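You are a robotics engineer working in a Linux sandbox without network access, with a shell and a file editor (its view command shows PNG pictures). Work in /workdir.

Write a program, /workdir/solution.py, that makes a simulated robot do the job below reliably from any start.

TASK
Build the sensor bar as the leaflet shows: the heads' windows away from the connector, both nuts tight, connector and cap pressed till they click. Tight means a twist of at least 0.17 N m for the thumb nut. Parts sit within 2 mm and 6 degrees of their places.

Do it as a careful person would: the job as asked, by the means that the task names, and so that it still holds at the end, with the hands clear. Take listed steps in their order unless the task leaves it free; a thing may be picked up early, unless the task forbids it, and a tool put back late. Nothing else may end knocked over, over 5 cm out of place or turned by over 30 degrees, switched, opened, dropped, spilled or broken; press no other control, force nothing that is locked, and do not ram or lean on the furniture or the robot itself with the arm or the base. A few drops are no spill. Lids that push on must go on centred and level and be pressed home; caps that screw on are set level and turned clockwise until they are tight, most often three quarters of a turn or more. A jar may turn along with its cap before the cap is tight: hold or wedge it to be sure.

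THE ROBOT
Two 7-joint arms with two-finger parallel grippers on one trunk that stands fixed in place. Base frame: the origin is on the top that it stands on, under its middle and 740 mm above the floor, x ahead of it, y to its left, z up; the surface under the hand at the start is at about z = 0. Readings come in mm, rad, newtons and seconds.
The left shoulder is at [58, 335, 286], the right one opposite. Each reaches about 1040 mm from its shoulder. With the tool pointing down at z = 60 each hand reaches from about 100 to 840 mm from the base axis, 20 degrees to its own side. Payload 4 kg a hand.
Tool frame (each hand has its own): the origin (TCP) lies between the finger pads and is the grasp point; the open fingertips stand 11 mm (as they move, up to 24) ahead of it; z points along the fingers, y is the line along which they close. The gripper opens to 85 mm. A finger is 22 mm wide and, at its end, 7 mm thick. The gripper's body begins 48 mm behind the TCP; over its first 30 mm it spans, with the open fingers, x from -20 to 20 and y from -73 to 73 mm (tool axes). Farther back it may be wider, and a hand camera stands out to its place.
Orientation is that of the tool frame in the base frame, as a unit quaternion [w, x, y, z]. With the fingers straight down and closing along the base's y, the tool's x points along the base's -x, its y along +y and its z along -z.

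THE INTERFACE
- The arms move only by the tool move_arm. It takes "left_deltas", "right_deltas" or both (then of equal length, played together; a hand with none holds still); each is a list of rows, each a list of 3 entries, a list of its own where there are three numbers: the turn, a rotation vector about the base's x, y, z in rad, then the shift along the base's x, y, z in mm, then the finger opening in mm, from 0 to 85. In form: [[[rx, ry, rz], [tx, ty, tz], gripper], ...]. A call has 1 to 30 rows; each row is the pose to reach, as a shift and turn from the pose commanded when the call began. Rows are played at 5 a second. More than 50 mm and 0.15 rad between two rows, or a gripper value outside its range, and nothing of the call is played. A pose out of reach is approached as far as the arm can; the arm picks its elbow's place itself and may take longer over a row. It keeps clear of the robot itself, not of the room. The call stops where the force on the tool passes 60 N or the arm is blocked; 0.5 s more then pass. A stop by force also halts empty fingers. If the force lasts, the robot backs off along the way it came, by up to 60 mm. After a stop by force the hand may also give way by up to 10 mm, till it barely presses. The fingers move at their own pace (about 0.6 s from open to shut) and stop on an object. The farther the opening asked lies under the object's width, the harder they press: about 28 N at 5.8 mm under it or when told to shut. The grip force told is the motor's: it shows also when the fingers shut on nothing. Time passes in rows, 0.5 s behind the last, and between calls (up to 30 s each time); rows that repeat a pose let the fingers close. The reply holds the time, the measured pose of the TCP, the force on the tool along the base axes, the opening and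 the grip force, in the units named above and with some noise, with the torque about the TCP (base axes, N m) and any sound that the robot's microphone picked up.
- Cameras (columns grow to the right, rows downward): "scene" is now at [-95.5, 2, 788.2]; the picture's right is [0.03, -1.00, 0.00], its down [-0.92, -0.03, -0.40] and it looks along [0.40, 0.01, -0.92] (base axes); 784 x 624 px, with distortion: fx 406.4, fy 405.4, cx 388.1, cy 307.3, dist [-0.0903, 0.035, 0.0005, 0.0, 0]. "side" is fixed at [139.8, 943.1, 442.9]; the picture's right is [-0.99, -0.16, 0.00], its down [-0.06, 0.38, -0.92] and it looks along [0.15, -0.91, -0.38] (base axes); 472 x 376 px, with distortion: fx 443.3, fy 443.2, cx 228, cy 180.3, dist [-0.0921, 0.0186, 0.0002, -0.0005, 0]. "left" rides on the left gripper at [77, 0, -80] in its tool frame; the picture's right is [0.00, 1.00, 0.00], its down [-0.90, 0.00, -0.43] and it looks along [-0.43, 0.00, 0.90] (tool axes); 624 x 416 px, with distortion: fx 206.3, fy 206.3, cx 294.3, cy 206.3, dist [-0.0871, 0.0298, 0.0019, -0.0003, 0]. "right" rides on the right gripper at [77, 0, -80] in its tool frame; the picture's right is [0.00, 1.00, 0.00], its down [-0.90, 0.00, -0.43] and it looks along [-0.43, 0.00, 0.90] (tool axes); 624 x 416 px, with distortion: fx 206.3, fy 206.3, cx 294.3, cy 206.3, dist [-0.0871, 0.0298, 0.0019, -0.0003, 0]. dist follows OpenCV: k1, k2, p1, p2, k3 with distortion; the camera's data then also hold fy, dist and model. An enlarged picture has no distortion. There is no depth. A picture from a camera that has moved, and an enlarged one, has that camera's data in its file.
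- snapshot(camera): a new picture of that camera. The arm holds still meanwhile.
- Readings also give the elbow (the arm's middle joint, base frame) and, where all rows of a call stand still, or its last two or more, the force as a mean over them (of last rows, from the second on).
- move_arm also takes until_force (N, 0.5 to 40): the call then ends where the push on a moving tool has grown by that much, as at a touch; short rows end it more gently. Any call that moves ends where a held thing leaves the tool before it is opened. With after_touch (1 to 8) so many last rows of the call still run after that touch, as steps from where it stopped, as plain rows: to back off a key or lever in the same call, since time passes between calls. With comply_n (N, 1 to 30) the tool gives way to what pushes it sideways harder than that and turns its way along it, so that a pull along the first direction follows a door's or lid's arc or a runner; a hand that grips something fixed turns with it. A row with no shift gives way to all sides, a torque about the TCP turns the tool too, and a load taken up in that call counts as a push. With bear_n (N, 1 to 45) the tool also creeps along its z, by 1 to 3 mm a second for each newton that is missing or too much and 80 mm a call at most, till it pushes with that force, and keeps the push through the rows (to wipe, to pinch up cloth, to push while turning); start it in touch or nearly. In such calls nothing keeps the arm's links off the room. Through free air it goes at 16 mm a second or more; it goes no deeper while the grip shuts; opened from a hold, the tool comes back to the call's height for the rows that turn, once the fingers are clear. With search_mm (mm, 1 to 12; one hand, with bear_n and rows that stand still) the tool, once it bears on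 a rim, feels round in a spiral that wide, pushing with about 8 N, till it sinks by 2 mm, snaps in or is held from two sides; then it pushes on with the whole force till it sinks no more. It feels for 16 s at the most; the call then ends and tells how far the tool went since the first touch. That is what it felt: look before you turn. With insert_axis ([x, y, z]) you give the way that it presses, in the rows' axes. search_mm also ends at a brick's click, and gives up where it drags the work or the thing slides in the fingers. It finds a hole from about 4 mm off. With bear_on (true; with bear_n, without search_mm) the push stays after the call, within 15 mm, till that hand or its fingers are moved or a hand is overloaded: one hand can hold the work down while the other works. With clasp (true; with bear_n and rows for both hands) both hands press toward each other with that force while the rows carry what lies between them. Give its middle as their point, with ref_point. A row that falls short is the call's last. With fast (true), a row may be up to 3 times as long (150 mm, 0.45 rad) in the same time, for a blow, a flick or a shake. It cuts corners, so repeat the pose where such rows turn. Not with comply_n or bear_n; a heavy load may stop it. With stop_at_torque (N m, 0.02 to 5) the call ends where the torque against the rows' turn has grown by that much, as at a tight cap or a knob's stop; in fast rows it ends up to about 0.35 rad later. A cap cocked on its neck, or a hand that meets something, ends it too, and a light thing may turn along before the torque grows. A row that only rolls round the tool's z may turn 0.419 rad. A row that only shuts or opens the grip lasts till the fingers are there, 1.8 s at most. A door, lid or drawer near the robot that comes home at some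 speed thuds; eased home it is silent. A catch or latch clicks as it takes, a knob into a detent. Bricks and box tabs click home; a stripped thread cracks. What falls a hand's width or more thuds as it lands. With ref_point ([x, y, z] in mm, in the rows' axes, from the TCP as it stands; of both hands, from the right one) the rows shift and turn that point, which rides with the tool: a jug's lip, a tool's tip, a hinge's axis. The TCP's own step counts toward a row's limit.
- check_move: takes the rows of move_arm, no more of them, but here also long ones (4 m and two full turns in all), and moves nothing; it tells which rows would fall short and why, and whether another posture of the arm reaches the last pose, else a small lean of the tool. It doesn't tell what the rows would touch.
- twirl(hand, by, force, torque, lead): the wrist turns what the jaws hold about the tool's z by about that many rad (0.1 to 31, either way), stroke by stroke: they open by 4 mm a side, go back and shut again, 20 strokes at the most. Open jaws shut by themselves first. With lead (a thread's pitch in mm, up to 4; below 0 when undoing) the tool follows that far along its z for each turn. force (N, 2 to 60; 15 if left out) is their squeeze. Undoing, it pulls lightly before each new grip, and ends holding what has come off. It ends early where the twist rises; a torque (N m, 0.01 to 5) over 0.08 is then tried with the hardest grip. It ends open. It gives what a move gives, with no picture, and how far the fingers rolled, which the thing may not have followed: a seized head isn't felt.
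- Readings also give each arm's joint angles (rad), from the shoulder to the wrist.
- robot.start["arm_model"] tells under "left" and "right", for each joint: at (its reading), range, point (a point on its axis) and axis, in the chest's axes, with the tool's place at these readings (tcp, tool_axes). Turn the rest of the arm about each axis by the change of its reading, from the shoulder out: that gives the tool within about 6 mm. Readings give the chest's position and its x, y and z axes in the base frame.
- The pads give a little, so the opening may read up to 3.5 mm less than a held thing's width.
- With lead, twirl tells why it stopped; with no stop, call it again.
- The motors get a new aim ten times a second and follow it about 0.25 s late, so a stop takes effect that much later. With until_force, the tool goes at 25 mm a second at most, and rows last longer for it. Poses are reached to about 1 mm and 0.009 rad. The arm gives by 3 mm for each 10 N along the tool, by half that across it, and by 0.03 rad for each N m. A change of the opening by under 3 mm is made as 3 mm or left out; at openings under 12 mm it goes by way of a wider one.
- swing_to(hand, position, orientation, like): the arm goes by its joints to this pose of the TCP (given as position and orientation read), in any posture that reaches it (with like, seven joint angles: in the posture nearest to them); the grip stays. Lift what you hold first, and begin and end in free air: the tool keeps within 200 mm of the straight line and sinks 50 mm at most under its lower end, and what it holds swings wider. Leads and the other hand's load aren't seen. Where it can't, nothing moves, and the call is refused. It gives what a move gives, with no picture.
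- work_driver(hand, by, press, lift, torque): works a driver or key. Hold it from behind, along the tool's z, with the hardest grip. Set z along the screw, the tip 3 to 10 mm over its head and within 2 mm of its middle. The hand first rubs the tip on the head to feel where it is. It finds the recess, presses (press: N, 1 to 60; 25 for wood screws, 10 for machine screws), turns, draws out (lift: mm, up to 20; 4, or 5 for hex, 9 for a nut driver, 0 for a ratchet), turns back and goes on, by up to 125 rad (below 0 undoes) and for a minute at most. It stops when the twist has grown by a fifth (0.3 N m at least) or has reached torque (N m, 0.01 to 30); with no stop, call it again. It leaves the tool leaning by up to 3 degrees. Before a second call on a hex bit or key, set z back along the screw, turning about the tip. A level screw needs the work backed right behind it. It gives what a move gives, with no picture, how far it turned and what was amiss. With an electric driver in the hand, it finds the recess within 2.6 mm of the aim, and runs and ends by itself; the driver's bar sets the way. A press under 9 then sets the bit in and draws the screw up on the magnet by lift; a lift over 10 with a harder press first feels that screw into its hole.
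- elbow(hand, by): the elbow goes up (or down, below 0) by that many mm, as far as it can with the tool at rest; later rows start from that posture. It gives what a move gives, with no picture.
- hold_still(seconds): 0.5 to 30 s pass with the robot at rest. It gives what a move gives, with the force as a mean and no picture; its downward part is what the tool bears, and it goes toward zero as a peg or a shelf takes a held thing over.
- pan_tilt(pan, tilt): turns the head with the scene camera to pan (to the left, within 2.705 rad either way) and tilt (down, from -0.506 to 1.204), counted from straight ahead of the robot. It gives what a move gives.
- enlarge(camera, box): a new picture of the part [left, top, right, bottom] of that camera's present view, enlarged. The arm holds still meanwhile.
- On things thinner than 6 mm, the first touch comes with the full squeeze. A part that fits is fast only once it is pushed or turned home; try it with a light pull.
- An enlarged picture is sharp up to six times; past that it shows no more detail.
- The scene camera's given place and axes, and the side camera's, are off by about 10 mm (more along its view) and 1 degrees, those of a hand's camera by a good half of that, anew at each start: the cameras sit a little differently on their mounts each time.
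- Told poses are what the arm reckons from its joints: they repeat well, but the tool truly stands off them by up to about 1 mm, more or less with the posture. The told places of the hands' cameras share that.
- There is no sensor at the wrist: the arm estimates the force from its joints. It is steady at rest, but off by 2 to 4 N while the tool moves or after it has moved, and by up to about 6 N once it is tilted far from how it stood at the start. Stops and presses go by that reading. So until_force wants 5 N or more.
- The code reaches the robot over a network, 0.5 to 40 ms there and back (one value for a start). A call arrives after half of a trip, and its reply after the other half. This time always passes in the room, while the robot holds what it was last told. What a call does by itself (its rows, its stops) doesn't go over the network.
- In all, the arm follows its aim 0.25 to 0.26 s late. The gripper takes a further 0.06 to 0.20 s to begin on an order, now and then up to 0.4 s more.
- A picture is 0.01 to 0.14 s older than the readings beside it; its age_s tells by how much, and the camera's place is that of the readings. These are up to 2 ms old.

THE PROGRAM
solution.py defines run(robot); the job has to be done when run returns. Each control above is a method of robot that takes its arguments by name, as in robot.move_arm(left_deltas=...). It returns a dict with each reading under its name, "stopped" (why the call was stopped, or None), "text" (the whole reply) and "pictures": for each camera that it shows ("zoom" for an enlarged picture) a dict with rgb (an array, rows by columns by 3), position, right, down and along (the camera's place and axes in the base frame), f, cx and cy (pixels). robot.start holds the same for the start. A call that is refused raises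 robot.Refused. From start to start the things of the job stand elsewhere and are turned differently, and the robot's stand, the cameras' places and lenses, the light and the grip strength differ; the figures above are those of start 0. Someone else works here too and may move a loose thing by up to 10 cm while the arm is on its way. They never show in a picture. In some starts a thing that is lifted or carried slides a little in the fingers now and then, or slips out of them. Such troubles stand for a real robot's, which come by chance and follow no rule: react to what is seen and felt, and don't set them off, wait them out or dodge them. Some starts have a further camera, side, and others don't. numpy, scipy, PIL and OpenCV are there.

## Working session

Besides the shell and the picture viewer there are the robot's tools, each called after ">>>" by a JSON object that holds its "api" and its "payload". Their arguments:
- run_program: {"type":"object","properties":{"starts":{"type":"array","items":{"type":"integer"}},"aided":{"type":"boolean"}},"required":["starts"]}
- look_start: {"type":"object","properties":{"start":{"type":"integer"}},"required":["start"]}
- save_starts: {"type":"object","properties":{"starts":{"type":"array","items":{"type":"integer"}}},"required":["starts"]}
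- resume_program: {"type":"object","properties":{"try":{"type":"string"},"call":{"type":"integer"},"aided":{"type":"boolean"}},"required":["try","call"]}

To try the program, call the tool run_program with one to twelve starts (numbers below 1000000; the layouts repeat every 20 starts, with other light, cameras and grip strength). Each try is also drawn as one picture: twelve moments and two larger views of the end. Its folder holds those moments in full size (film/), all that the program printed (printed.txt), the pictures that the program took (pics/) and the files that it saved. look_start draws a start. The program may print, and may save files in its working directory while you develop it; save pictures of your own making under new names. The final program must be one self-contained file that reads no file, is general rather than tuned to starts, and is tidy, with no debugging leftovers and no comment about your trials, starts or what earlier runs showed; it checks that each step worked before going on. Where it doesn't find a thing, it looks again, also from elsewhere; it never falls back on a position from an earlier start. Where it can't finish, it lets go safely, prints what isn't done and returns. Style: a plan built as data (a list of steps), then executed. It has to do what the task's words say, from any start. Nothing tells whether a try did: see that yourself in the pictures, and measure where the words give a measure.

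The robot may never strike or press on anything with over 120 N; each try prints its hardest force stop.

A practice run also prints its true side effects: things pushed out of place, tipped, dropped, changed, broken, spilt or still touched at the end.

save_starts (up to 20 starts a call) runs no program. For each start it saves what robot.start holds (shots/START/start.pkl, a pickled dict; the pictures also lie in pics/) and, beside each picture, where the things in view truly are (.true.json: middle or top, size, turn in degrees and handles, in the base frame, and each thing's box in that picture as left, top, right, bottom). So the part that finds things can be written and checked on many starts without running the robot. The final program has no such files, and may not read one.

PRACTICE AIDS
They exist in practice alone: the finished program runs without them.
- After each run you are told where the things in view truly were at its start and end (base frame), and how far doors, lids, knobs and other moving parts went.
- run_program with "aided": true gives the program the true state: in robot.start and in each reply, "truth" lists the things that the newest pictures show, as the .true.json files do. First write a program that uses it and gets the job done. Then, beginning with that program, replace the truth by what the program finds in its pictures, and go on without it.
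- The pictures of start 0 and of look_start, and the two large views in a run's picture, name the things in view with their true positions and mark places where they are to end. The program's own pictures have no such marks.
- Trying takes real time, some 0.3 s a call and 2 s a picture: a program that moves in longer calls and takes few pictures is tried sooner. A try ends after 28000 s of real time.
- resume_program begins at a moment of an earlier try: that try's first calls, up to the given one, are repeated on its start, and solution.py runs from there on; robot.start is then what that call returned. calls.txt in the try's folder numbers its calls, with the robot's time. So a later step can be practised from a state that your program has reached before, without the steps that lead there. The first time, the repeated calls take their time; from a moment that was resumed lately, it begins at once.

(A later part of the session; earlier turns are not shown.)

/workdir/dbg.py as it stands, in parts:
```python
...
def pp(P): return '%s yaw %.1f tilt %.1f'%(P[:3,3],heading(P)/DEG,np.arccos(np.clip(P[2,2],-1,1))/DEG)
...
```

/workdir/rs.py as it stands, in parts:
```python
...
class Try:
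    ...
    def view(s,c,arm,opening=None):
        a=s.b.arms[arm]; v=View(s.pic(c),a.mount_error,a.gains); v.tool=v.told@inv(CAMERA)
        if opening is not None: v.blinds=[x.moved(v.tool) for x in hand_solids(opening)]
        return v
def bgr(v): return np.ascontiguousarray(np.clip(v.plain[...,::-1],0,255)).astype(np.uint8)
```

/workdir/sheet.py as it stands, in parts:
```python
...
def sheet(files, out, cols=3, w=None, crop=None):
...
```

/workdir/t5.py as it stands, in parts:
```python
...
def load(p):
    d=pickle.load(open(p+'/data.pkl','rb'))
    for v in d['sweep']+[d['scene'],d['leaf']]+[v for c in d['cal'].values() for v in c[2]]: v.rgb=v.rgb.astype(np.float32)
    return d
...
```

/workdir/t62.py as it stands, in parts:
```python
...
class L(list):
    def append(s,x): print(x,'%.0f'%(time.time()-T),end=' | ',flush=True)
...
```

```bash
cd /workdir; cat src/g_bench.py
```

```text
# ---------------------------------------------------------------- the bench and what is on it

def hand_eye(views, sightings, guess):
    """A camera's mount error, the pose of the jig that it saw, and how well they agree (mm).

    sightings: for each view, the jig's pose as it was seen there.
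    """
    marks = oblong(256, 56, 17, 15)[::2]

    def unpack(state):
        return nudge(np.eye(4), state[:6]), nudge(guess, np.r_[state[6:8], 0, 0, 0, state[8]])

    def misses(state):
        mount, pose = unpack(state)
        found = []
        for view, seen in zip(views, sightings):
            a, b = (carry(inv(camera) @ thing, marks) for camera, thing in
                    ((view.told @ mount, pose), (view.pose, seen)))
            found.append(a[:, :2] - b[:, :2] * a[:, 2:] / b[:, 2:])
        return np.r_[np.ravel(found), state[:6] * (0.02, 0.02, 0.02, 10, 10, 10)]

    best = least_squares(misses, np.zeros(9), loss="soft_l1", f_scale=0.4)
    return *unpack(best.x), np.sqrt(np.mean(best.fun[:-6] ** 2))


def jig_turned(jig, yaw, z=0):
    return jig @ shift(15, 0, z) @ turn(z=yaw * DEG) @ shift(-15)


def solve_mount(views, jig):
    """A camera's mount error and the jig's pose, from several views of the jig."""
    poses = [jig_turned(jig, yaw, z) for yaw in (-3, -1.5, 0, 1.5, 3) for z in range(-30, 31, 5)]
    rough = [match(JIG, poses, view, jig @ shift(15, 0, 15), (44, 44), 2)[0][1] for view in views]
    for reach in (5, 2):
        fits = [fit(JIG, pose, [view], (5, 5, 5, 0.03, 0.03, 0.03), reach) for pose, view in zip(rough, views)]
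        good = [(view, found.pose) for view, found in zip(views, fits) if found.score > 0.55]
        if len(good) < 4:
            raise Trouble("the jig isn't seen well enough")
        mount, jig, miss = hand_eye(*zip(*good), jig)
        for view in views:
            view.pose = view.told @ mount
        jig = max((jig, jig_turned(jig, 180)), key=lambda pose: fit(JIG, pose, views, LYING, 1).score)
        rough = [jig] * len(views)
    if miss > 1:
        raise Trouble("the views of the jig disagree")
    return mount, jig


def area(place, half, low=0, high=1):
    return slab(2 * half[0], 2 * half[1], low, high, x=place[0], y=place[1]).points


def around(shape, margin):
    """The corners of a box with this margin around a shape."""
    low, high = shape.points.min(0), shape.points.max(0)
    return area((low + high) / 2, (high - low) / 2 + margin, low[2], high[2] + margin / 2)


# Views of the jig for a hand's camera: the place along the bar, height, yaw and lean.
CALIBRATION = [(15, 150, 0, 0), (-25, 170, 90, 0), (95, 130, 0, 0), (15, 170, 0, 25),
               (-65, 130, 0, 0), (55, 170, -90, 0)]
# How far from upright a camera looks at a thing, with the tool's lean: the best first.
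FACING = [[(30, 0)], [(30, -20), (25, 20)], [(40, -35), (12, 35)], [(50, -45), (-25, 55)]]
# Places to look down on an arm's half of the bench from: ahead, and outward from the bar.
SWEEP = [(200, 150), (460, 150), (460, 450), (200, 450)]
BY_THE_MAST = [(30, 220)]
BENCH = 650                     # how far the bench reaches to either side of the bar
LIKELY = 0.45                   # how much support it takes to believe in a thing


class Bench:
    """The robot at its bench, with what it knows of the things there."""

    def __init__(self, robot):
        self.robot = robot
        self.arms = [Arm(robot, "left"), Arm(robot, "right")]
        self.parked = set()
        self.leaflet = [slab(300, 2000, 0, 270, x=720)]     # anywhere at the back, till it is seen
        self.rack = []
        self.bar = None             # the bar's pose
        self.done = []              # the steps whose parts are in place
        self.things = []            # all that is loose, the last handled first
        self.failures = []          # the tool's poses at which nothing was got hold of
        self.dead_ends = []         # places from which a thing couldn't be taken onward
        self.lost = {}              # where a thing that has gone was last known to be

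    def to_do(self):
        return [step for step in PLAN if step not in self.done]

    def built(self, but=None, on=JIG):
        """The jig, or the bar's base alone, with all that is in place; in the bar's frame."""
        return sum((step.shape for step in self.done if step is not but), on)

    def solids(self, but=None):
        built = [] if self.bar is None else self.built().moved(self.bar).solids
        return self.leaflet + self.rack + built + [
            solid for thing in self.things if thing is not but for solid in thing.shape.solids]

    # getting about

    def other(self, arm):
        return self.arms[1 - self.arms.index(arm)]

    def room(self, arm, but=None):
        """The room that an arm has while the other one is parked."""
        other = self.other(arm)
        return Room(arm, other, rest_posture(other), self.solids(but))

    def follow(self, arm, goals):
        """Takes the arm to the first of these postures that it has a free way to."""
        other, hand = self.other(arm), arm.outline()
        room = Room(arm, other, other.joints, self.solids())
        for index, goal in enumerate(goals):
            route = goal is not None and room.spare(goal, hand) > 0 and room.route(arm.joints, goal, hand)
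            if route and arm.swings(route):
                return index
        raise NoWay(f"the {arm.side} arm finds no free way")

    def park(self, arm):
        if arm not in self.parked:
            self.follow(arm, [rest_posture(arm)])
            self.parked.add(arm)

    def enter(self, arm, goals):
        """Parks the other arm, then goes to one of these postures; tells to which."""
        if goals:
            self.park(self.other(arm))
            self.parked.discard(arm)
        return self.follow(arm, goals)

    def travel(self, arm, poses):
        """Takes the tool to whichever of these poses is the easiest to reach."""
        goals = [joints for pose in poses for joints in itertools.islice(arm.postures(pose), 2)]
        self.enter(arm, sorted(goals, key=arm.effort))

    def convey(self, arm, goals):
        """Carries the load low over the bench to over one of these postures; tells to which."""
        arm.go(shift(z=15) @ arm.aim, 8)
        room, hand, air = self.room(arm), arm.outline(), 12 + 0.05 * arm.load.kind.size
        ways = []
        for bow, (index, goal) in itertools.product(BOWS, enumerate(goals)):
            stops = room.skim(arm.joints, goal, bow, hand, air)
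            if stops:
                heights = [arm.chain(joints)[2][2, 3] for joints in stops]
                ways.append((max(heights) + 5 * len(stops), heights[0], stops[1:], index))
                if max(heights) < 125:
                    break
        if ways:
            _, height, stops, index = min(ways, key=operator.itemgetter(0))
            arm.go(shift(z=height - arm.pose[2, 3]) @ arm.aim, 15)
            if arm.swings(stops):
                return index
        arm.go(room.lowest(arm.aim, hand, 50), 15)
        return self.follow(arm, [arm.solve(room.lowest(arm.chain(goal)[2], hand, 50), goal) for goal in goals])

    def nearest_arms(self, place):
        return sorted(self.arms, key=lambda arm: abs(norm(place[:2] - arm.foot[:2]) - 400)
                      + 80 * (arm in self.parked))

    def face(self, place, distance, side=0, steeper=0):
        """Brings a hand's camera to look at a place aslant, from a side where nothing hides it."""
        solids = self.solids()
        while any(solid.distance(place[None])[0] < 0 for solid in solids):
            place = place + (0, 0, 5)
        for angles, arm in itertools.product(FACING, self.nearest_arms(place)):
            poses = []
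            for yaw, (slant, lean) in itertools.product(np.arange(0, 360, 45) + 20 * side, angles):
                eye = place + carry(turn(z=yaw * DEG) @ turn(y=(steeper - slant) * DEG), (0, 0, distance))
                if in_sight(eye, place, solids, 8):
                    poses.append(above(eye, yaw * DEG, lean * DEG) @ frame(-CAMERA[:3, 3]))
            with contextlib.suppress(NoWay):
                self.travel(arm, poses)
                return arm
        raise NoWay("no camera gets there")

    # the first look round

    def find_jig(self):
        """Finds the jig and the leaflet, roughly, with the head's camera."""
        for arm in self.arms:
            self.park(arm)
        for pan in (0, 0.3, -0.3, 0.6, -0.6):
            self.robot.pan_tilt(pan=pan, tilt=1.16)
            lens = self.robot.snapshot(camera="scene")["pictures"]["scene"]
            box = box_around(lens, View(lens, np.eye(4)).told, area((425, 425 * pan), (275, 550), 0, 270))
            view = View(self.robot.enlarge(camera="scene", box=box)["pictures"]["zoom"], np.eye(4))
            poses = [jig_turned(shift(315), yaw) for yaw in range(-180, 180, 5)]
            jig = max((fit(JIG, pose, [view], (9, 9, 9, 0.02, 0.02, 0.05), 8) for _, pose in
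                       match(JIG, poses, view, shift(330, 0, 15), (200, 550), 4, keep=3)), key=SCORE)
            leaflet = max((fit(LEAFLET, shift(x, jig.pose[1, 3] + y) @ turn(z=-90 * DEG), [view],
                               (60, 60, 5, 0.01, 0.01, 0.2), 60)
                           for x in (470, 540) for y in range(-300, 301, 50)), key=SCORE)
            if jig.score > 0.6 and leaflet.score > 0.55:
                self.bar, self.sheet = flattened(jig.pose), flattened(leaflet.pose)
                self.leaflet = LEAFLET.moved(shift(-10) @ self.sheet).solids
                return
        raise Trouble("the jig and the leaflet aren't found")

    def calibrate(self, arm, rise):
        """Measures how a hand's camera sits, and its colour cast, on the jig."""
        views, arm.gains, arm.mount_error = [], 1, np.eye(4)
        for along, height, yaw, lean in CALIBRATION:
            with contextlib.suppress(NoWay):
                self.travel(arm, [above(carry(self.bar, (along, 0, height + rise)),
                                        heading(self.bar) + (yaw + 90) * DEG, lean * DEG)])
                views.append(arm.look(carry(self.bar, area((15, 0), (165, 65), 0, 20))))
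        arm.mount_error, arm.bar = solve_mount(views, self.bar)
        arm.place_camera(views)
        self.bar = arm.bar
        arm.gains = MAT / np.median([np.median(view.plain.reshape(-1, 3), 0) for view in views], 0)

    def sweep(self, arm, places, aside):
        """Views from above of this arm's half of the bench, each with the place it looks at."""
        views = []
        for x, y in places:
            place = np.array([x + aside, self.bar[1, 3] + (y + aside) * arm.outward])
            with contextlib.suppress(NoWay):
                self.travel(arm, [above((*place, 350), (yaw + aside) * DEG) for yaw in (0, 180)])
                views.append((arm.look(area(place, (170, 200))), place))
        return views

    def survey(self, aside):
        """Finds the jig, gets to know the hands' cameras, and finds all that is laid out."""
        self.find_jig()
        views = []
        for arm in self.arms:
            persist(functools.partial(self.calibrate, arm), (0, 25, 50))
            views += self.sweep(arm, SWEEP, aside)
        found = fit(LEAFLET, self.sheet, [view for view, _ in views], (20, 20, 1, 0.005, 0.005, 0.1), 40)
        if found.score > 0.6:
            self.leaflet = LEAFLET.moved(found.pose).solids
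        for name, kind in KINDS.items():
            count = max(1, sum(step.name == name for step in PLAN))
            rests = kind.rests[:1] if kind.repeat else kind.rests
            self.things += self.search(name, views, (190, 280), [kind.level], rests, count)
        self.find_rack([view.behind(self.solids()) for view, _ in views])

    def find_rack(self, views):
        """Finds the rack under the long parts that lie on it."""
        guesses = [shift(*thing.middle[:2]) @ turn(z=heading(thing.pose)) @ shift(y=side * 40)
                   for thing in self.things if thing.kind.long and thing.kind.level for side in (-1, 1)]
        fits = [fit(RACK, guess, views, (9, 9, 0, 0, 0, 0.03), 12) for guess in guesses]
        self.rack = RACK.moved(max(fits, key=SUPPORT).pose).solids if fits else []

    # keeping track

    def seats_for(self, name):
        """The open seats that take a thing of this kind."""
        return [self.bar @ step.seat for step in self.to_do() if KINDS[step.name].hold == KINDS[name].hold]

    def could_lie(self, thing, solids):
        """Whether a thing is in a seat, or else lies on something and within nothing.

        In a seat and on its rim look alike: the rim is only believed in after a grasp that has failed.
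        """
        middle, level = thing.middle[None], thing.level
        for seat in self.seats_for(thing.name):
            if norm((carry(seat, thing.kind.middle) - thing.middle)[:2]) < 7:
                sunk = abs(level - seat[2, 3]) < 2
                if sunk or thing.upright and len(self.failures_at(thing)) % 2 == 0:
                    return sunk
        under = (skin(thing.shape) if thing.kind.long else middle) * (1, 1, 0) + (0, 0, level)
        borne = level < 1 or any(solid.broad and abs(solid.top - level) < 1.6 and solid.distance(under).min() < 3
                                 for solid in solids)
        return borne and all(solid.distance(middle)[0] > 3 for solid in solids)

    def search(self, name, views, half, levels, rests, count=1, but=None):
        """The likeliest things of a kind in these pictures, of those that aren't known yet."""
        kind, solids = KINDS[name], self.solids(but)
        views = [(view.behind(solids), place) for view, place in views]
        rough = [(score, pose) for (view, place), level in itertools.product(views, levels)
                 for score, pose in spot(kind, view, place, half, level, rests, count + 2)
                 if abs(pose[1, 3] - self.bar[1, 3]) < BENCH
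                 and (len(levels) == 1 or self.could_lie(Thing(name, pose), solids))]
        return [Thing(name, found.pose) for found in confirm(kind, rough, [view for view, _ in views], count)]

    def levels_near(self, name, place, half, but=None):
        """The heights that a thing may have come to lie at, near a place."""
        levels = {0} | {round(solid.top) for solid in self.solids(but)
                        if solid.broad and solid.distance(np.array([[*place[:2], solid.top]]))[0] < half}
        levels |= {round(seat[2, 3]) for seat in self.seats_for(name) if apart(seat, frame(place)) < half + 50}
        return [level for level in sorted(levels) if level < 60 and level - 1 not in levels]

    def evidence(self, thing, pose, view):
        found = fit(thing.kind.shape, pose, [view.behind(self.solids(thing))], LYING, 4)
        return found.support if found.score > 0.35 else 0

    def update(self, thing, view, anew=False):
        """Finds a thing in a view, where it was or nearby; gives the support that it has there."""
        kind, place, best = thing.kind, thing.middle, self.evidence(thing, thing.pose, view)

        def look(half, rests, need):
            levels = self.levels_near(thing.name, place, half + kind.size / 2, thing)
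            for found in self.search(thing.name, [(view, place)], (half, half), levels, rests, but=thing):
                evidence = self.evidence(thing, found.pose, view)
                if evidence > need:
                    thing.pose = found.pose
                    return evidence
            return best

        if anew or best < LIKELY:
            flat = kind.long and thing.pose[2, 2] > np.cos(3 * DEG)
            best = look(9, kind.rests[:1] if flat else kind.rests, max(best - 0.1, LIKELY))
        if best < LIKELY:
            best = look(130, kind.rests, max(best + 0.2, LIKELY))
        place, solids = thing.middle, self.solids(thing)
        may_lean = not kind.long and any(solid.distance(place[None])[0] < kind.size for solid in solids)
        if anew and may_lean and refine(thing, [view.behind(solids)]).score < 0.7:
            best = look(16, kind.all_rests, max(1.1 * best, LIKELY))
        return best

    def examine(self, thing, side):
        """Looks at a thing and its neighbours; gives the support that it has from close by."""
        try:
            arm = self.face(thing.middle, 280 if thing.kind.long else 210, side)
        except NoWay:
            return 0
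        wide = arm.look(around(thing.shape, 130))
        for other in sorted(self.things, key=lambda other: -other.kind.size):
            points = other.shape.points
            near = min(solid.distance(points).min() for solid in thing.shape.solids) < 110
            if other is not thing and near and wide.behind(self.solids(other)).shows(points).mean() > 0.4:
                self.update(other, wide)
        self.update(thing, wide)
        close = arm.look(around(thing.shape, 14))
        evidence = self.update(thing, close, anew=True)
        found = refine(thing, [close.behind(self.solids(thing))])
        differs = angle_between(found.pose, thing.pose) > 2 * DEG or apart(found.pose, thing.pose) > 2
        if evidence > LIKELY and differs:
            thing.pose = found.pose
        return evidence

    def seek(self, name, side):
        """What might be a thing that has gone: first round its last place, then all over the bench."""
        kind, place = KINDS[name], self.lost.get(name)
        if place is not None:
            with contextlib.suppress(NoWay):
                view = self.face(place * (1, 1, 0), 300, side, 20).look(area(place, (170, 170)))
                levels = self.levels_near(name, place, 170)
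                yield from self.search(name, [(view, place)], (170, 170), levels, kind.rests, 2)
        views = [view for arm in self.arms for view in self.sweep(arm, SWEEP + BY_THE_MAST, 30 * side)]
        for levels in {0, kind.level}, self.levels_near(name, self.bar[:3, 3], 1000):
            yield from self.search(name, views, (190, 280), levels, kind.rests, 3)

    def failures_at(self, thing):
        return [tool for tool in self.failures
                if norm(tool[:2, 3] - thing.middle[:2]) < 15 + thing.kind.size / 4]

    def candidates(self, name):
        """What to examine for a thing of this kind, and from which side: first where it is known to be."""
        known = [thing for thing in self.things if thing.name == name]
        if len(known) >= sum(step.name == name for step in self.to_do()):
            self.things.remove(known[0])
            self.lost[name] = known[0].middle
            yield from ((replace(known[0]), side) for side in (0, 1))
        yield from ((thing, side) for side in (0, 1) for thing in self.seek(name, side))

    def locate(self, name):
        """The likeliest thing of this kind, seen from close by."""
        known, found = [thing.middle for thing in self.things if thing.name == name], []
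        for thing, side in self.candidates(name):
            self.things.insert(0, thing)
            try:
                evidence = self.examine(thing, side + len(self.failures))
            finally:
                self.things.remove(thing)
            failures = len(self.failures_at(thing))
            expected = not failures and any(norm(thing.middle - place) < 12 for place in known)
            credit = evidence / thing.kind.sure + 0.4 * expected - 0.15 * failures
            if evidence > LIKELY:
                found.append((credit, thing))
                if credit > 1:
                    break
        if not found:
            raise Trouble(f"no {name} is found")
        self.things.insert(0, max(found, key=operator.itemgetter(0))[1])
        return self.things[0]
```

```bash
cd /workdir; cat src/i_plan.py; cat rs.py
```

```text
# ---------------------------------------------------------------- the job

def press(arm, goal):
    """Presses the load home till it clicks."""
    for force in (18, 26, 36):
        if not arm.clicked:
            arm.bear(force)
    if not arm.clicked:
        raise Trouble(f"the {arm.load.name} doesn't click")


def screw(arm, goal):
    """Turns the load down its thread till it is tight: 0.17 N m, and more if the grip allows."""
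    for enough in [0.21] * 8 + [0.18] * 2:
        if arm.twirl(0.25) >= enough:
            return
        arm.go(frame(goal[:3, 3] + (0, 0, 1), arm.aim[:3, :3]), 4, until_force=8)
    raise Trouble(f"the {arm.load.name} doesn't get tight")


@dataclass(eq=False)
class Step:
    name: str               # the part
    seat: np.ndarray        # its place in the bar's frame
    entry: float            # the height at which it meets what guides it there
    stop: float = 0         # how far over its seat it comes to rest by itself
    finish: object = None   # what takes it the rest of the way

    @property
    def rise(self):
        return self.entry - self.seat[2, 3]

    @property
    def shape(self):
        return KINDS[self.name].shape.moved(self.seat)


PLAN = [
    Step("board", shift(0, 0, BASE_TOP), STUD_TOP),
    *[Step("head", shift(x, 0, 26), 29) for x in POCKETS],
    Step("connector", shift(SOCKET, 0, 12.3), 21, 3, press),
    Step("baffle", shift(0, 0, 21), STUD_TOP),
    *[Step(f"{colour} lens", shift(x, 0, 40), 45)
      for colour, x in zip(("red", "green", "yellow", "purple"), SEATS)],
    Step("cover", shift(0, 0, 45), STUD_TOP),
    *[Step("nut", shift(x, 0, 53), STUD_TOP, 6, screw) for x in STUDS],
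    Step("cap", shift(SOCKET, 0, 30), 41, 5, press),
]
TRIES = 8       # for each step


def work(fitter):
    """Goes through the plan; a step that fails is cleared up and tried again."""
    tries = collections.Counter()
    while fitter.to_do():
        step = fitter.to_do()[0]
        tries[step] += 1
        if tries[step] > TRIES:
            raise Trouble(f"the {step.name} has failed {TRIES} times")
        try:
            fitter.look_over(step)
            fitter.do(step)
        except Trouble as trouble:
            print(f"Trouble with the {step.name}: {trouble}.")
            persist(fitter.recover, (True, True, False))


def run(robot):
    fitter = Fitter(robot)
    try:
        persist(fitter.survey, (0, 30))
        work(fitter)
    except Trouble as trouble:
        print(f"Giving up: {trouble}.")
    finally:
        with contextlib.suppress(Trouble):
            persist(fitter.recover, (True, False))
            for arm in fitter.arms:
                fitter.park(arm)
        left = ", ".join(step.name for step in fitter.to_do())
        print(f"Not fitted: {left}." if left else "The sensor bar is built.")
"""rebuilds a bench from the pictures of a real-file try"""
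from dbg import *
import core,os
class Try:
    def __init__(s,run):
        s.d=d=glob.glob(f'/workdir/runs/{run}*')[0]; s.n=int(d.split('start')[-1])
        calls=[l.split() for l in open(d+'/calls.txt')]
        fs=sorted(glob.glob(d+'/pics/*_zoom.png'),key=lambda f:int(f.split('/')[-1].split('_')[0]))
        en=[int(c[0]) for c in calls if c[3]=='enlarge']; s.f=dict(zip(en[len(en)-len(fs):],fs))
        class R: start=pickle.load(open(f'/workdir/shots/{s.n%20}/start.pkl','rb'))
        s.b=b=Fitter(R)
        if os.path.exists(d+'/cal.pkl'): cal=pickle.load(open(d+'/cal.pkl','rb'))
        else:
            cal=[]; groups=[[]]
            for c in list(s.f)[1:30]:
                z=s.pic(c)['position'][2]
                if z<400: groups[-1].append(c)
                elif groups[-1]: groups.append([])
            for g in groups[:2]:
                vs=[View(s.pic(c),np.eye(4)) for c in g]
                y=np.median([v.told[1,3]+v.told[1,2]*(15-v.told[2,3])/v.told[2,2] for v in vs]); y0=round((y+0)/50)*50+15
                best=None
                for yy in (y0,y0-50,y0+50):
                    try: m,j=solve_mount([View(s.pic(c),np.eye(4)) for c in g],shift(315,yy)@turn(z=-90*DEG)); break
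                    except Trouble: pass
                cal.append((m,j,MAT/np.median([np.median(v.plain.reshape(-1,3),0) for v in vs],0)))
            pickle.dump(cal,open(d+'/cal.pkl','wb'))
        for a,c in zip(b.arms,cal): a.mount_error,a.bar,a.gains=c; b.bar=a.bar
        b.leaflet=[]
    def pic(s,c):
        f=s.f[c]; j=json.load(open(f[:-3]+'json')); j['rgb']=cv2.imread(f)[...,::-1].copy(); return j
    def view(s,c,arm,opening=None):
        a=s.b.arms[arm]; v=View(s.pic(c),a.mount_error,a.gains); v.tool=v.told@inv(CAMERA)
        if opening is not None: v.blinds=[x.moved(v.tool) for x in hand_solids(opening)]
        return v
def bgr(v): return np.ascontiguousarray(np.clip(v.plain[...,::-1],0,255)).astype(np.uint8)
```

```bash
cd /workdir; cat src/h_hands.py
```

```text
# ---------------------------------------------------------------- grasps

LEANS = (-44 * DEG, 56 * DEG)           # how far the tool can lean with its fingertips at the bench
SLANTING = (0, 15, -15, 30, -30)        # the leans, in degrees, at which a thing is taken to be moved
TIPPING = (55, 50, 45, -35, -40, -45)   # the leans, in degrees, at which a thing is taken to be stood up


@dataclass
class Grasp:
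    tool: np.ndarray        # the tool's pose when the fingers have shut
    width: float
    lean_after: float       # the tool's lean when it sets the thing down again
    cost: float
    opening: float = 0

    def way_in(self):
        """Where the tool starts, and where it pauses to look."""
        near = self.tool @ shift(z=-35)
        return [shift(z=70) @ near, near]


def level_way(yaw):
    return np.array([np.cos(yaw), np.sin(yaw), 0])


def tool_at(tips, yaw, lean, width, offset=0):
    """The tool with its fingertips' middle over a point, and their lower corner at its height."""
    lifted = shift(z=np.sin(abs(lean)) * FINGER + np.sin(lean) * -offset)
    return lifted @ above(tips, yaw, lean) @ shift(offset, 0, -fingertip(width))


def slants(kind, leans, offsets):
    """Pairs of a lean and an offset that keep the fingers' lower corner by a thing's middle, with costs."""
    for lean, offset in itertools.product(np.array(leans) * DEG, offsets):
        aside = offset + np.clip(16 * lean, -8, 8)
        if kind.long or abs(aside) < 9 and FINGER * np.sin(abs(lean)) - aside * np.sin(lean) < 2.5:
            yield lean, aside, 0.4 * abs(offset) + 12 * abs(lean)


def proper_grasps(thing, leans):
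    """Grasps from above that hold an upright thing where it is meant to be held."""
    kind = thing.kind
    tips, width = kind.hold
    for yaw in np.arange(0, 360, 180 if kind.repeat else 15) * DEG:
        for lean, aside, cost in slants(kind, leans, kind.offsets):
            yield Grasp(thing.pose @ tool_at((0, 0, tips), yaw, lean, width, aside), width, lean, cost)


def loose_grasps(thing, leans):
    """Grasps from above and any side, to get a thing out of a tight spot however it lies."""
    kind, points = thing.kind, thing.shape.points
    first = heading(thing.pose, 2 * (abs(thing.pose[2, 2]) < 0.7))
    for yaw, rise in itertools.product(first + np.arange(0, 360, 180 if kind.long else 15) * DEG, (1.5, 4.5)):
        width = np.ptp(points @ level_way(yaw + 90 * DEG))
        for lean, aside, cost in slants(kind, leans, np.multiply(OFFSETS, 5 if kind.long else 1)):
            tool = tool_at((*thing.middle[:2], thing.level + rise), yaw, lean, width, aside)
            load = replace(thing, pose=inv(tool) @ thing.pose)
            yield Grasp(tool, width, lean, cost + rise + 20 * angle_between(squared(load, 1), load.pose))


def tipping_grasps(thing, leans):
    """Slanting grasps that tip a thing by about a quarter turn toward standing upright."""
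    kind, points, lying = thing.kind, thing.shape.points, thing.pose[2, 2] > -0.7
    droop = -np.arcsin(thing.pose[2, 2]) if lying else 0
    if abs(droop) > 20 * DEG or -0.96 < thing.pose[2, 2] < -0.7:
        return
    height = kind.tipping + 12 * np.sin(droop) if lying else min(kind.tipping, 0)
    aheads = [heading(thing.pose, 2) + np.pi] if lying else (
        heading(thing.pose) + np.arange(0, 360, 180 if kind.repeat else 30) * DEG)
    for ahead, lean in itertools.product(aheads, np.array(leans) * DEG):
        way = level_way(ahead)
        width = np.ptp(points @ level_way(ahead + 90 * DEG))
        tips = thing.middle + way * (((points - thing.middle) @ way).max() - height - FINGER * np.cos(lean))
        tips[2] = thing.level + 1
        after = lean - np.sign(lean) * (90 * DEG + droop)
        if abs(after - np.clip(after, *LEANS)) < 8 * DEG:
            yield Grasp(tool_at(tips, ahead + np.pi * (lean > 0), lean, width), width, after,
                        20 * min(abs(lean - 55 * DEG), abs(lean + 25 * DEG)))


def pivot(point, lean):
    """A turn about the y direction through a point."""
    return frame(point) @ turn(y=lean) @ frame(-point)


def squared(thing, axis):
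    """A thing's pose, turned about its middle till it lies flush against a plane across this axis."""
    normal = thing.pose[axis, :3]
    flat = thing.kind.repeat or abs(normal[2]) > 0.7
    face = thing.pose[:3, :3] @ unit(normal * (abs(normal) == abs(normal).max() if flat else (1, 1, 0)))
    spin = unit(np.cross(face, np.eye(3)[axis])) * np.arccos(min(1, face[axis]))
    return nudge(frame(thing.middle), np.r_[0, 0, 0, spin]) @ frame(-thing.middle) @ thing.pose


def landing(arm):
    """The pose in which the load will rest at the origin, and that of the tool that sets it down."""
    load = arm.load
    rest = squared(replace(load, pose=above((0, 0, 0), 0, arm.lean) @ load.pose), 2)
    rest = load.kind.lying(frame(axes=rest[:3, :3]))
    tool = rest @ inv(load.pose)
    lean = np.arctan2(-tool[0, 2], -tool[2, 2])
    tool = turn(y=np.clip(lean, *LEANS) - lean) @ tool
    lowest = min(carry(tool, load.shape.points)[:, 2].min(),
                 carry(tool, hand_points(arm.opening)[0])[:, 2].min() - 0.8)
    return rest, shift(z=-lowest) @ tool


# ---------------------------------------------------------------- handling

# How unsure the pose of a small and of a long thing in the fingers is, in the tool's axes.
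HELD = (0.3, 0.2, 1, 0, 0.012, 0), (1.5, 0.7, 1.5, 0.01, 0.04, 0.01)
PLAY = (1, 0.6, 0, 0, 0, 0.003)     # how unsure the bar's pose is, given that of its jig
# How it may have slid there, from the likeliest on: across the fingers, downward, and about their grip.
SLIDES = [([0], [0], [0]), ([0], [-3, 3, 6, 9], [0]), ([0, -5, 5], [0, 4, 8], [0, -0.2, 0.2, -0.4, 0.4])]


class Fitter(Bench):
    """Takes things up and puts them in their places."""

    def passages(self, room, poses, hand):
        """Postures at the first pose from which the tool can move on through the others."""
        for start in room.arm.postures(poses[0]):
            joints = start
            for pose in poses:
                joints = room.arm.solve(pose, joints)
                if joints is None or room.spare(joints, hand) < 0:
                    break
            else:
                yield start

    def roomy(self, thing, grasps, arm):
        """The grasps that have room and haven't failed twice, each as far open as fits, the best first."""
        room, failed, options = self.room(arm, thing), self.failures_at(thing), []
        for grasp in grasps:
            failures = sum(angle_between(grasp.tool, tool) < 0.5 for tool in failed)
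            for margin in (5, 2.5) if failures < 2 else ():
                opening = grasp.width + 2 * margin
                if all(room.clearance(grasp.tool, hand_points(one)) > 0 for one in (opening, grasp.width)):
                    aside = room.clearance(shift(z=4) @ grasp.tool, hand_points(opening))
                    cost = grasp.cost - margin - min(aside, 4) + angle_between(grasp.tool, arm.pose)
                    options.append(replace(grasp, opening=opening, cost=cost + 6 * failures))
                    break
        return sorted(options, key=lambda grasp: grasp.cost)

    def feasible(self, thing, arms, grasps):
        """The grasps that these arms can make with the thing in sight, the best first: arm, grasp, posture."""
        grasps = self.roomy(thing, grasps, arms[0]) if arms else []
        for arm in arms:
            room = self.room(arm, thing)
            for grasp in grasps:
                poses = grasp.way_in() + [grasp.tool, shift(z=60) @ grasp.tool]
                if in_sight((poses[1] @ CAMERA)[:3, 3], thing.middle, room.solids, 1):
                    for joints in itertools.islice(self.passages(room, poses, hand_points(grasp.opening)), 2):
                        yield arm, grasp, joints

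    def onward_grasps(self, thing, placers, leans=TIPPING):
        """Grasps that take an upright thing to the bar, or that tip any other."""
        arms = self.nearest_arms(thing.middle)
        if thing.upright:
            return self.feasible(thing, [arm for arm in arms if arm in placers], proper_grasps(thing, [0]))
        return self.feasible(thing, arms, tipping_grasps(thing, leans))

    def other_grasps(self, thing):
        """Grasps that only serve to put a thing somewhere else."""
        arms = self.nearest_arms(thing.middle)
        if thing.upright:
            yield from self.feasible(thing, arms, proper_grasps(thing, SLANTING))
        yield from self.feasible(thing, arms, loose_grasps(thing, SLANTING))

    def reach_for(self, grasps):
        """Brings a hand over the first of these grasps that it has a way to; gives arm and grasp, or None."""
        for arm, grasp, joints in itertools.islice(grasps, 12):
            with contextlib.suppress(NoWay):
                arm.grip(grasp.opening)
                self.enter(arm, [joints])
                return arm, grasp
        return None

    def take(self, thing, arm, grasp):
        """Takes hold of the thing that the hand is over."""
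        self.failures.append(grasp.tool)
        views = [arm.look(around(thing.shape, 12))]
        arm.go(grasp.way_in()[1], until_force=12)
        views.append(arm.look(around(thing.shape, 12)))
        views = [view.behind(self.solids(thing)) for view in views]
        found = refine(thing, views if thing.kind.long else views[1:])
        if fit(thing.kind.shape, found.pose, views[1:], LYING, 1).score < 0.33:
            raise Trouble(f"the {thing.name} isn't where it was")
        tool = found.pose @ inv(thing.pose) @ grasp.tool
        arm.go(tool @ shift(z=-22), until_force=8)
        if not arm.slide(tool, 4, until_force=8):
            if apart(arm.pose, tool) > 2:
                raise Trouble(f"the fingers have met something on their way to the {thing.name}")
            arm.go(arm.pose @ shift(z=-1.5))
        arm.grip(0)
        if arm.opening > grasp.width + 2:       # the fingertips have caught on a shoulder
            arm.grip(grasp.opening)
            arm.go(arm.aim @ shift(z=-1.5))
            arm.grip(0)
        load = Thing(thing.name, inv(arm.pose) @ found.pose)
        load.pose = shift(y=-load.middle[1]) @ squared(load, 1)
        if not min(thing.kind.hold[1], np.ptp(load.shape.points[:, 1])) - 4.5 < arm.opening < grasp.width + 2.5:
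            raise Trouble(f"the fingers have missed the {thing.name}")
        if thing.upright and not thing.kind.repeat:
            load.pose = load.pose @ turn(z=-heading(DOWN @ load.pose))
        self.things.remove(thing)
        self.failures.pop()
        arm.load, arm.taken, arm.held, arm.lean = load, load.pose, arm.opening, grasp.lean_after

    def view_load(self, arm):
        return arm.look(carry(arm.pose, around(arm.load.shape, 12)))

    def measure_load(self, arm, views):
        """Finds out how the load sits in the fingers."""
        load, tool = arm.load, views[0].tool
        views = views if load.kind.long else views[:1]
        found = Fit(tool @ arm.taken, 0, -1)
        for slides in SLIDES:
            slack = HELD[load.kind.long or slides is SLIDES[-1]]
            guesses = [shift(z=-drop) @ tool @ shift(x) @ pivot(load.middle, lean) @ arm.taken
                       for x, drop, lean in itertools.product(*slides)]
            fits = [fit(load.kind.shape, guess, views, slack, 3, tool[:3, :3]) for guess in guesses]
            best = max(fits, key=SUPPORT)
            if best.support > found.support + 0.15:
                found = best
            if found.score > 0.55:
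                break
        if found.score < 0.3:
            raise Trouble(f"the {load.name} isn't seen in the fingers")
        load.pose = inv(tool) @ found.pose
        if load.kind.long:
            arm.taken = load.pose

    def let_go(self, arm, pose):
        """Leaves the load, which comes to lie in this pose."""
        self.things.insert(0, Thing(arm.load.name, pose))
        arm.release()

    def free_places(self, arm, tool, takers):
        """Frames on the bare bench with room all round: the handiest for this tool pose and the takers first."""
        grid = np.array([(x, self.bar[1, 3] + y, 6) for x in range(120, 541, 30) for y in range(-540, 541, 30)])
        strain = {one: abs(norm(grid[:, :2] - one.foot[:2], axis=1) - 440) for one in self.arms}
        awkward = np.all([strain[one] > 170 for one in takers], 0)
        for place in self.dead_ends:
            awkward |= norm(grid - place, axis=1) < 45
        costs = 0.1 * strain[arm] + 0.04 * norm(grid - arm.pose[:3, 3], axis=1) + 60 * awkward
        solids, places = self.solids(), []
        for yaw in np.arange(0, 360, 30) * DEG:
            line = grid[:, None] + np.outer(np.linspace(-0.5, 0.5, 9), arm.load.kind.size * level_way(yaw))
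            free = np.min([solid.distance(line.reshape(-1, 3)) for solid in solids], 0).reshape(-1, 9).min(1)
            total = costs + 12 * angle_between(turn(z=yaw) @ tool, arm.pose) - 0.6 * np.minimum(free, 75)
            places += [(cost, shift(x, y) @ turn(z=yaw))
                       for cost, (x, y, _) in zip(total[free > 30], grid[free > 30])]
        return [place for _, place in sorted(places, key=operator.itemgetter(0))]

    def set_aside(self, arm, placers):
        """Sets the load down on the bare bench, where it is easy to take for one of these arms."""
        room, options = self.room(arm), []
        rest, tool = landing(arm)
        back = tool @ shift(z=-30)
        for place in self.free_places(arm, tool, placers if rest[2, 2] > 0.7 else self.arms):
            if sum(apart(place, other) < 70 for other, _ in options) < 2:
                poses = [place @ pose for pose in (shift(z=50) @ tool, tool, back, shift(z=60) @ back)]
                joints = next(self.passages(room, poses, hand_points(arm.opening + 10)), None)
                onward = self.onward_grasps(Thing(arm.load.name, place @ rest), placers, TIPPING[:1])
                if joints is not None and any(onward):
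                    options.append((place, joints))
            if len(options) == 8:
                break
        options.sort(key=lambda option: arm.effort(option[1]) // 1)
        place = options[self.convey(arm, [joints for _, joints in options])][0]
        with contextlib.suppress(Trouble):
            self.measure_load(arm, [self.view_load(arm)])
        rest, tool = landing(arm)
        arm.go(shift(z=10) @ place @ tool, 10, until_force=8)
        arm.slide(shift(z=-0.6) @ place @ tool, 2, until_force=5)
        self.let_go(arm, place @ rest)

    # at the bar

    def placers(self, step):
        """The arms that reach a step's seat."""
        tips = carry(self.bar @ step.seat, (0, 0, KINDS[step.name].hold[0] + 24))
        return [arm for arm in self.arms if all(
            any(True for _ in arm.postures(above(tips + (0, 0, rise), heading(self.bar) + yaw)))
            for rise in (0, 110) for yaw in (0, np.pi))]

    def measure_bar(self, arm, views, but=None):
        """Finds out where the bar stands by this arm's reckoning; tells whether it is seen."""
        if arm.load:
            views = [view.behind(arm.load.shape.moved(view.tool).solids) for view in views]
        found = fit(self.built(but), arm.bar, views, (1.5, 1.5, 1, 0.003, 0.003, 0.005), 2.5)
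        if found.score > 0.3:
            arm.bar = fit(self.built(but, BASE), found.pose, views, PLAY, 2.5, found.pose[:3, :3]).pose
        return found.score > 0.3

    def view_seat(self, arm, step, high):
        """Views of the whole bar, and close up of a seat with what is up to this high over it."""
        kind = KINDS[step.name]
        end = np.sign(carry(inv(self.bar) @ arm.pose, CAMERA[:3, 3])[0]) * STUDS[1]
        close = area((end, 0), (35, 35), 0, high) if kind.long else area((0, 0), (24, 24), 0, high)
        return [arm.look(carry(self.bar @ step.seat, close)),
                arm.look(carry(self.bar, area((15, 0), (140, 45), 0, 60)))]

    def approach(self, arm, step):
        """Carries the load to over its seat, or beside it if it would hide the bar; gives the seat."""
        load, room = arm.load, self.room(arm)
        seats = [step.seat @ turn(z=yaw * DEG) for yaw in range(0, 360, load.kind.repeat or 180)]
        seats.sort(key=lambda seat: -(seat @ inv(load.pose))[0, 0] * step.seat[0, 3])
        options = []
        for seat, aside in itertools.product(seats, (-55, 55) if load.kind.long else (0,)):
            poses = [arm.bar @ shift(0, y, step.rise + z) @ seat @ inv(load.pose)
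                     for y, z in ((aside, 25), (0, 12), (0, 4))]
            options += [(seat, joints) for joints in itertools.islice(
                self.passages(room, poses, hand_points(arm.opening)), 2)]
        if not step.seat[0, 3]:
            options.sort(key=lambda option: arm.effort(option[1]))
        return options[self.convey(arm, [joints for _, joints in options])][0]

    def line_up(self, arm, step):
        """Brings the load exactly over its seat; gives the tool's pose that seats it."""
        arm.bar = flattened(arm.bar)
        load, seat = arm.load, self.approach(arm, step)
        high = step.rise + 12 + load.kind.shape.points[:, 2].max()
        views = self.view_seat(arm, step, high) if load.kind.long else [self.view_load(arm)]
        self.measure_load(arm, views)
        seen = load.kind.long and self.measure_bar(arm, views)
        goal = arm.bar @ seat @ inv(load.pose)
        arm.go(shift(z=step.rise + 12) @ goal, 15, until_force=8)
        for _ in range(4):
            views = self.view_seat(arm, step, high)
            self.measure_load(arm, views)
            seen = self.measure_bar(arm, views) or seen
            last, goal = goal, arm.bar @ seat @ inv(load.pose)
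            arm.go(shift(z=step.rise + 12) @ goal)
            if apart(last, goal) < 1.5 and angle_between(last, goal) < 0.02:
                break
        if not seen:
            raise Trouble("the bar isn't seen")
        return goal

    def put_in(self, arm, step):
        """Lowers the load into its seat, as far as it goes without force."""
        deep_enough = step.stop + np.clip((step.rise - step.stop) / 2, 1.5, 3)
        for _ in range(3):
            goal = self.line_up(arm, step)
            arm.go(shift(z=step.rise + 4) @ goal, 4, until_force=8)
            arm.slide(shift(z=step.stop - 1) @ goal, 2, until_force=8)
            if arm.pose[2, 3] - goal[2, 3] > step.stop + 1.5:
                arm.bear(10, search_mm=2)
            if arm.clicked or arm.pose[2, 3] - goal[2, 3] < deep_enough:
                return goal
            arm.go(shift(z=step.rise + 15) @ goal, 10)
        raise Trouble(f"the {step.name} doesn't go in")

    def sits(self, arm, step):
        """Whether this arm's camera sees a step's part in its place."""
        shape = KINDS[step.name].shape
        views = self.view_seat(arm, step, shape.points[:, 2].max())
        seen = self.measure_bar(arm, [view.behind(step.shape.moved(arm.bar).solids) for view in views], step)
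        views = [view.behind(self.built(step).moved(arm.bar).solids) for view in views]
        seat = arm.bar @ step.seat
        found = fit(shape, seat, views, (1, 1, 0.5, 0.02, 0.02, 0.04), 3)
        due, shown = (views[0].project(carry(pose, shape.points)) for pose in (seat, found.pose))
        miss = norm(shown - due, axis=1) / views[0].scale(carry(seat, shape.points))
        return seen and found.score > 0.3 and miss.max() < 2.4

    def inspect(self, step):
        """Whether a step's part is seen in its place, from one side or another."""
        place = carry(self.bar @ step.seat, KINDS[step.name].shape.points).max(0)
        place[:2] = (self.bar @ step.seat)[:2, 3]
        for side in range(2):
            with contextlib.suppress(NoWay):
                if self.sits(self.face(place, 230, side), step):
                    return True
        return False

    def fetch(self, step):
        """Gets a step's part into a hand, upright; gives the arm."""
        placers = self.placers(step)
        for _ in range(5):
            thing = self.locate(step.name)
            onward = self.reach_for(self.onward_grasps(thing, placers))
            if not onward:
                self.dead_ends.append(thing.middle)
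            found = onward or self.reach_for(self.other_grasps(thing))
            if not found:
                self.failures.append(frame(thing.middle))
                raise Trouble(f"no hand can get at the {step.name}")
            arm, grasp = found
            self.take(thing, arm, grasp)
            if onward and thing.upright:
                return arm
            self.set_aside(arm, placers)
        raise Trouble(f"the {step.name} won't come to hand")

    def do(self, step):
        """Fetches a step's part, fits it, and makes sure that it sits."""
        arm = self.fetch(step)
        arm.clicked = False
        goal = arm.bar @ step.seat @ inv(arm.load.pose)
        if not (step.finish and apart(arm.pose, goal) < step.stop + 3):     # else it is half fitted already
            goal = self.put_in(arm, step)
        if step.finish:
            step.finish(arm, goal)
        self.done.append(step)
        arm.release()
        if not (self.sits(arm, step) or self.inspect(step)):
            self.reject(step)

    def reject(self, step):
        """Counts a part as loose again; not one that has been made fast, as that would lift the bar."""
        if not step.finish:
            self.done.remove(step)
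            self.things.insert(0, Thing(step.name, self.bar @ step.seat))
        raise Trouble(f"the {step.name} isn't seen in its place")

    def look_over(self, coming):
        """Checks the small parts that lie loose in the bar, while the long one that is to cover them is aside."""
        aside = any(thing.name == coming.name and thing.level < 15 for thing in self.things)
        if KINDS[coming.name].long and aside:
            for step in itertools.takewhile(lambda step: not KINDS[step.name].long, self.done[::-1]):
                if not step.finish and not self.inspect(step):
                    self.reject(step)

    def recover(self, carrying):
        """Empties the hands and lifts them clear; a load is carried to the bench, or else put down where it is."""
        for arm in self.arms:
            load = arm.load
            if load and arm.opening < arm.held - 4:
                arm.load, self.lost[load.name] = None, carry(arm.pose, load.middle)
            elif load and carrying and arm.order == 0:
                self.set_aside(arm, self.arms)
            elif load:
                if arm.order == 0:
                    arm.slide(shift(z=-arm.pose[2, 3]) @ arm.aim, 4, until_force=6)
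                self.let_go(arm, arm.pose @ load.pose)
            if arm not in self.parked:
                arm.grip(max(arm.order, min(OPEN, arm.opening + 8)))
                arm.slide(shift(z=max(0, 130 - arm.pose[2, 3])) @ arm.aim, 15, until_force=15)
```

View /workdir/runs/060_start902/film.png

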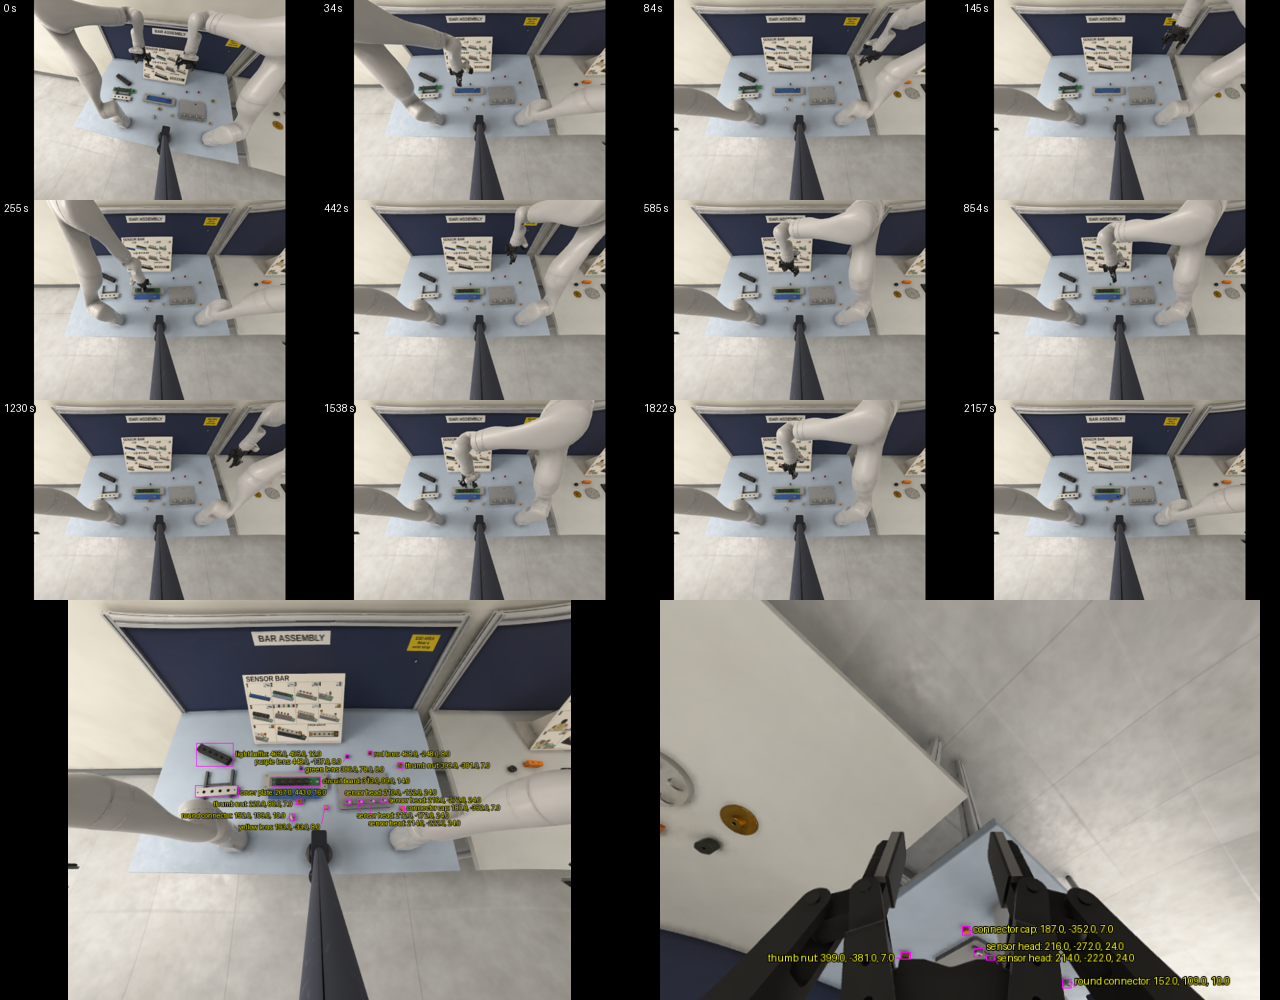

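```bash
cd /workdir; cut -c1-170 runs/060_start902/calls.txt | sed -n '55,130p'; cat t68.py t70.py
```

```text
55 180.9 s swing_to
56 183.9 s swing_to
57 186.7 s swing_to
58 189.5 s swing_to
59 189.5 s enlarge
60 189.7 s enlarge
61 193.1 s move_arm
62 194.4 s swing_to
63 194.4 s enlarge
64 198.0 s move_arm
65 198.0 s enlarge
66 199.6 s move_arm
67 201.5 s move_arm
68 202.6 s move_arm
69 203.8 s move_arm
70 205.0 s move_arm
71 206.6 s swing_to
72 208.3 s swing_to
73 209.9 s swing_to
74 210.0 s enlarge
75 210.0 s enlarge
76 213.6 s move_arm
77 213.7 s enlarge
78 213.7 s enlarge
79 214.8 s move_arm
80 216.1 s move_arm
81 219.7 s move_arm
82 236.8 s move_arm
83 237.8 s move_arm
84 239.3 s move_arm
85 240.5 s move_arm
86 241.4 s move_arm
87 242.6 s swing_to
88 242.7 s enlarge
89 242.7 s enlarge
90 245.8 s move_arm
91 245.8 s enlarge
92 245.9 s enlarge
93 246.9 s move_arm
94 247.0 s enlarge
95 247.0 s enlarge
96 248.1 s move_arm
97 249.2 s move_arm
98 254.8 s move_arm
99 255.9 s move_arm
100 257.2 s move_arm
101 258.4 s move_arm
102 258.4 s enlarge
103 258.4 s enlarge
104 259.9 s swing_to
105 259.9 s enlarge
106 259.9 s enlarge
107 262.0 s swing_to
108 262.1 s enlarge
109 262.1 s enlarge
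110 263.4 s move_arm
111 264.4 s move_arm
112 266.4 s swing_to
113 266.4 s enlarge
114 267.1 s enlarge
115 269.4 s move_arm
116 270.6 s swing_to
117 270.6 s enlarge
118 274.1 s move_arm
119 274.1 s enlarge
120 275.5 s move_arm
121 278.2 s move_arm
122 279.8 s swing_to
123 279.8 s enlarge
124 280.2 s enlarge
125 283.2 s swing_to
126 283.2 s enlarge
127 283.6 s enlarge
128 307.1 s swing_to
129 307.1 s enlarge
130 309.5 s swing_to
from rs import *
T=Try('049_start815'); b=T.b; ims=[]
for c in [c for c in T.f if 493<c<530][:6]:
    v=T.view(c,1,23); print(c,np.round(v.tool[:3,3],1), np.round(v.tool[:3,2],3)); im=bgr(v); cv2.putText(im,str(c),(5,25),0,0.8,(0,0,255),2); ims.append(im)
sheet(ims,'v/s.png',3)
from rs import *
T=Try('049_start804'); b=T.b; b.done=PLAN[:11]; st=PLAN[9]; arm=b.arms[0]; ims=[]
_f=core.fit; k=[0]
def f2(sh,g,vs,*a,**kw):
    r=_f(sh,g,vs,*a,**kw); print('  fit %.2f %.2f'%(r.score,r.support),between(g,r.pose)[:3],between(g,r.pose)[3:]/DEG)
    k[0]+=1
    if k[0]%3==2:
        for v in vs: ims.append(cv2.resize(draw(v,sh,r.pose,bgr(v),n=500),None,fx=1,fy=1))
    if k[0]%3==0: ims.append(draw(vs[0],sh,r.pose,bgr(vs[0]),n=80))
    return r
core.fit=f2
for cs in((478,479),(481,482)):
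    b.view_seat=lambda *a:[T.view(c,0,50) for c in cs]
    print(b.sits(arm,st),pp(arm.bar))
sheet(ims,'v/s.png',3)
```

```bash
cd /workdir; export OMP_NUM_THREADS=1 OPENBLAS_NUM_THREADS=1; cat > t80.py <<'E'
from rs import *
T=Try('060_start902'); b=T.b; ims=[]
for a in b.arms: print(pp(a.bar))
for c in [c for c in T.f if 62<c<110]:
    v=T.view(c,0,23); print(c,np.round(v.tool[:3,3],1), np.round(v.tool[:3,2],3)); im=bgr(v); cv2.putText(im,str(c),(5,25),0,0.8,(0,0,255),2); ims.append(im)
sheet(ims[:16],'v/s.png',4)
E
python t80.py; python - <<'E'
import json
for t in json.load(open('/workdir/shots/2/pics/000_scene.true.json')): print(t)
E
```

```text
[315.31 115.98   0.  ] yaw -89.9 tilt 0.0
[314.79 115.28   0.  ] yaw -90.1 tilt 0.0
63 [346.4 458.  142.9] [-0.  0. -1.]
65 [346.1 458.   74.1] [-0. -0. -1.]
74 [370.5 115.8  61. ] [-0. -0. -1.]
75 [370.6 115.8  61. ] [-0. -0. -1.]
77 [314.6 115.5 100.2] [ 0.02 -0.   -1.  ]
78 [314.7 115.4 100.2] [ 0.02 -0.   -1.  ]
88 [259.6 115.9 109.4] [ 0.01 -0.01 -1.  ]
89 [259.6 115.9 109.4] [ 0.01 -0.01 -1.  ]
91 [312.9 118.1  97.9] [ 0.01 -0.13 -0.99]
92 [312.8 118.1  97.9] [ 0.01 -0.13 -0.99]
94 [312.6 117.1 103.4] [ 0.   -0.13 -0.99]
95 [312.6 117.1 103.4] [ 0.   -0.13 -0.99]
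102 [312.5 120.8 140.1] [ 0.   -0.13 -0.99]
103 [312.4 120.8 140.1] [ 0.   -0.13 -0.99]
105 [315.  153.3 148.3] [ 0. -0. -1.]
106 [314.9 153.4 148.2] [ 0. -0. -1.]
108 [301.8 150.8 147.9] [ 0.  0. -1.]
109 [301.8 150.8 147.9] [ 0.  0. -1.]
time_s
things
```

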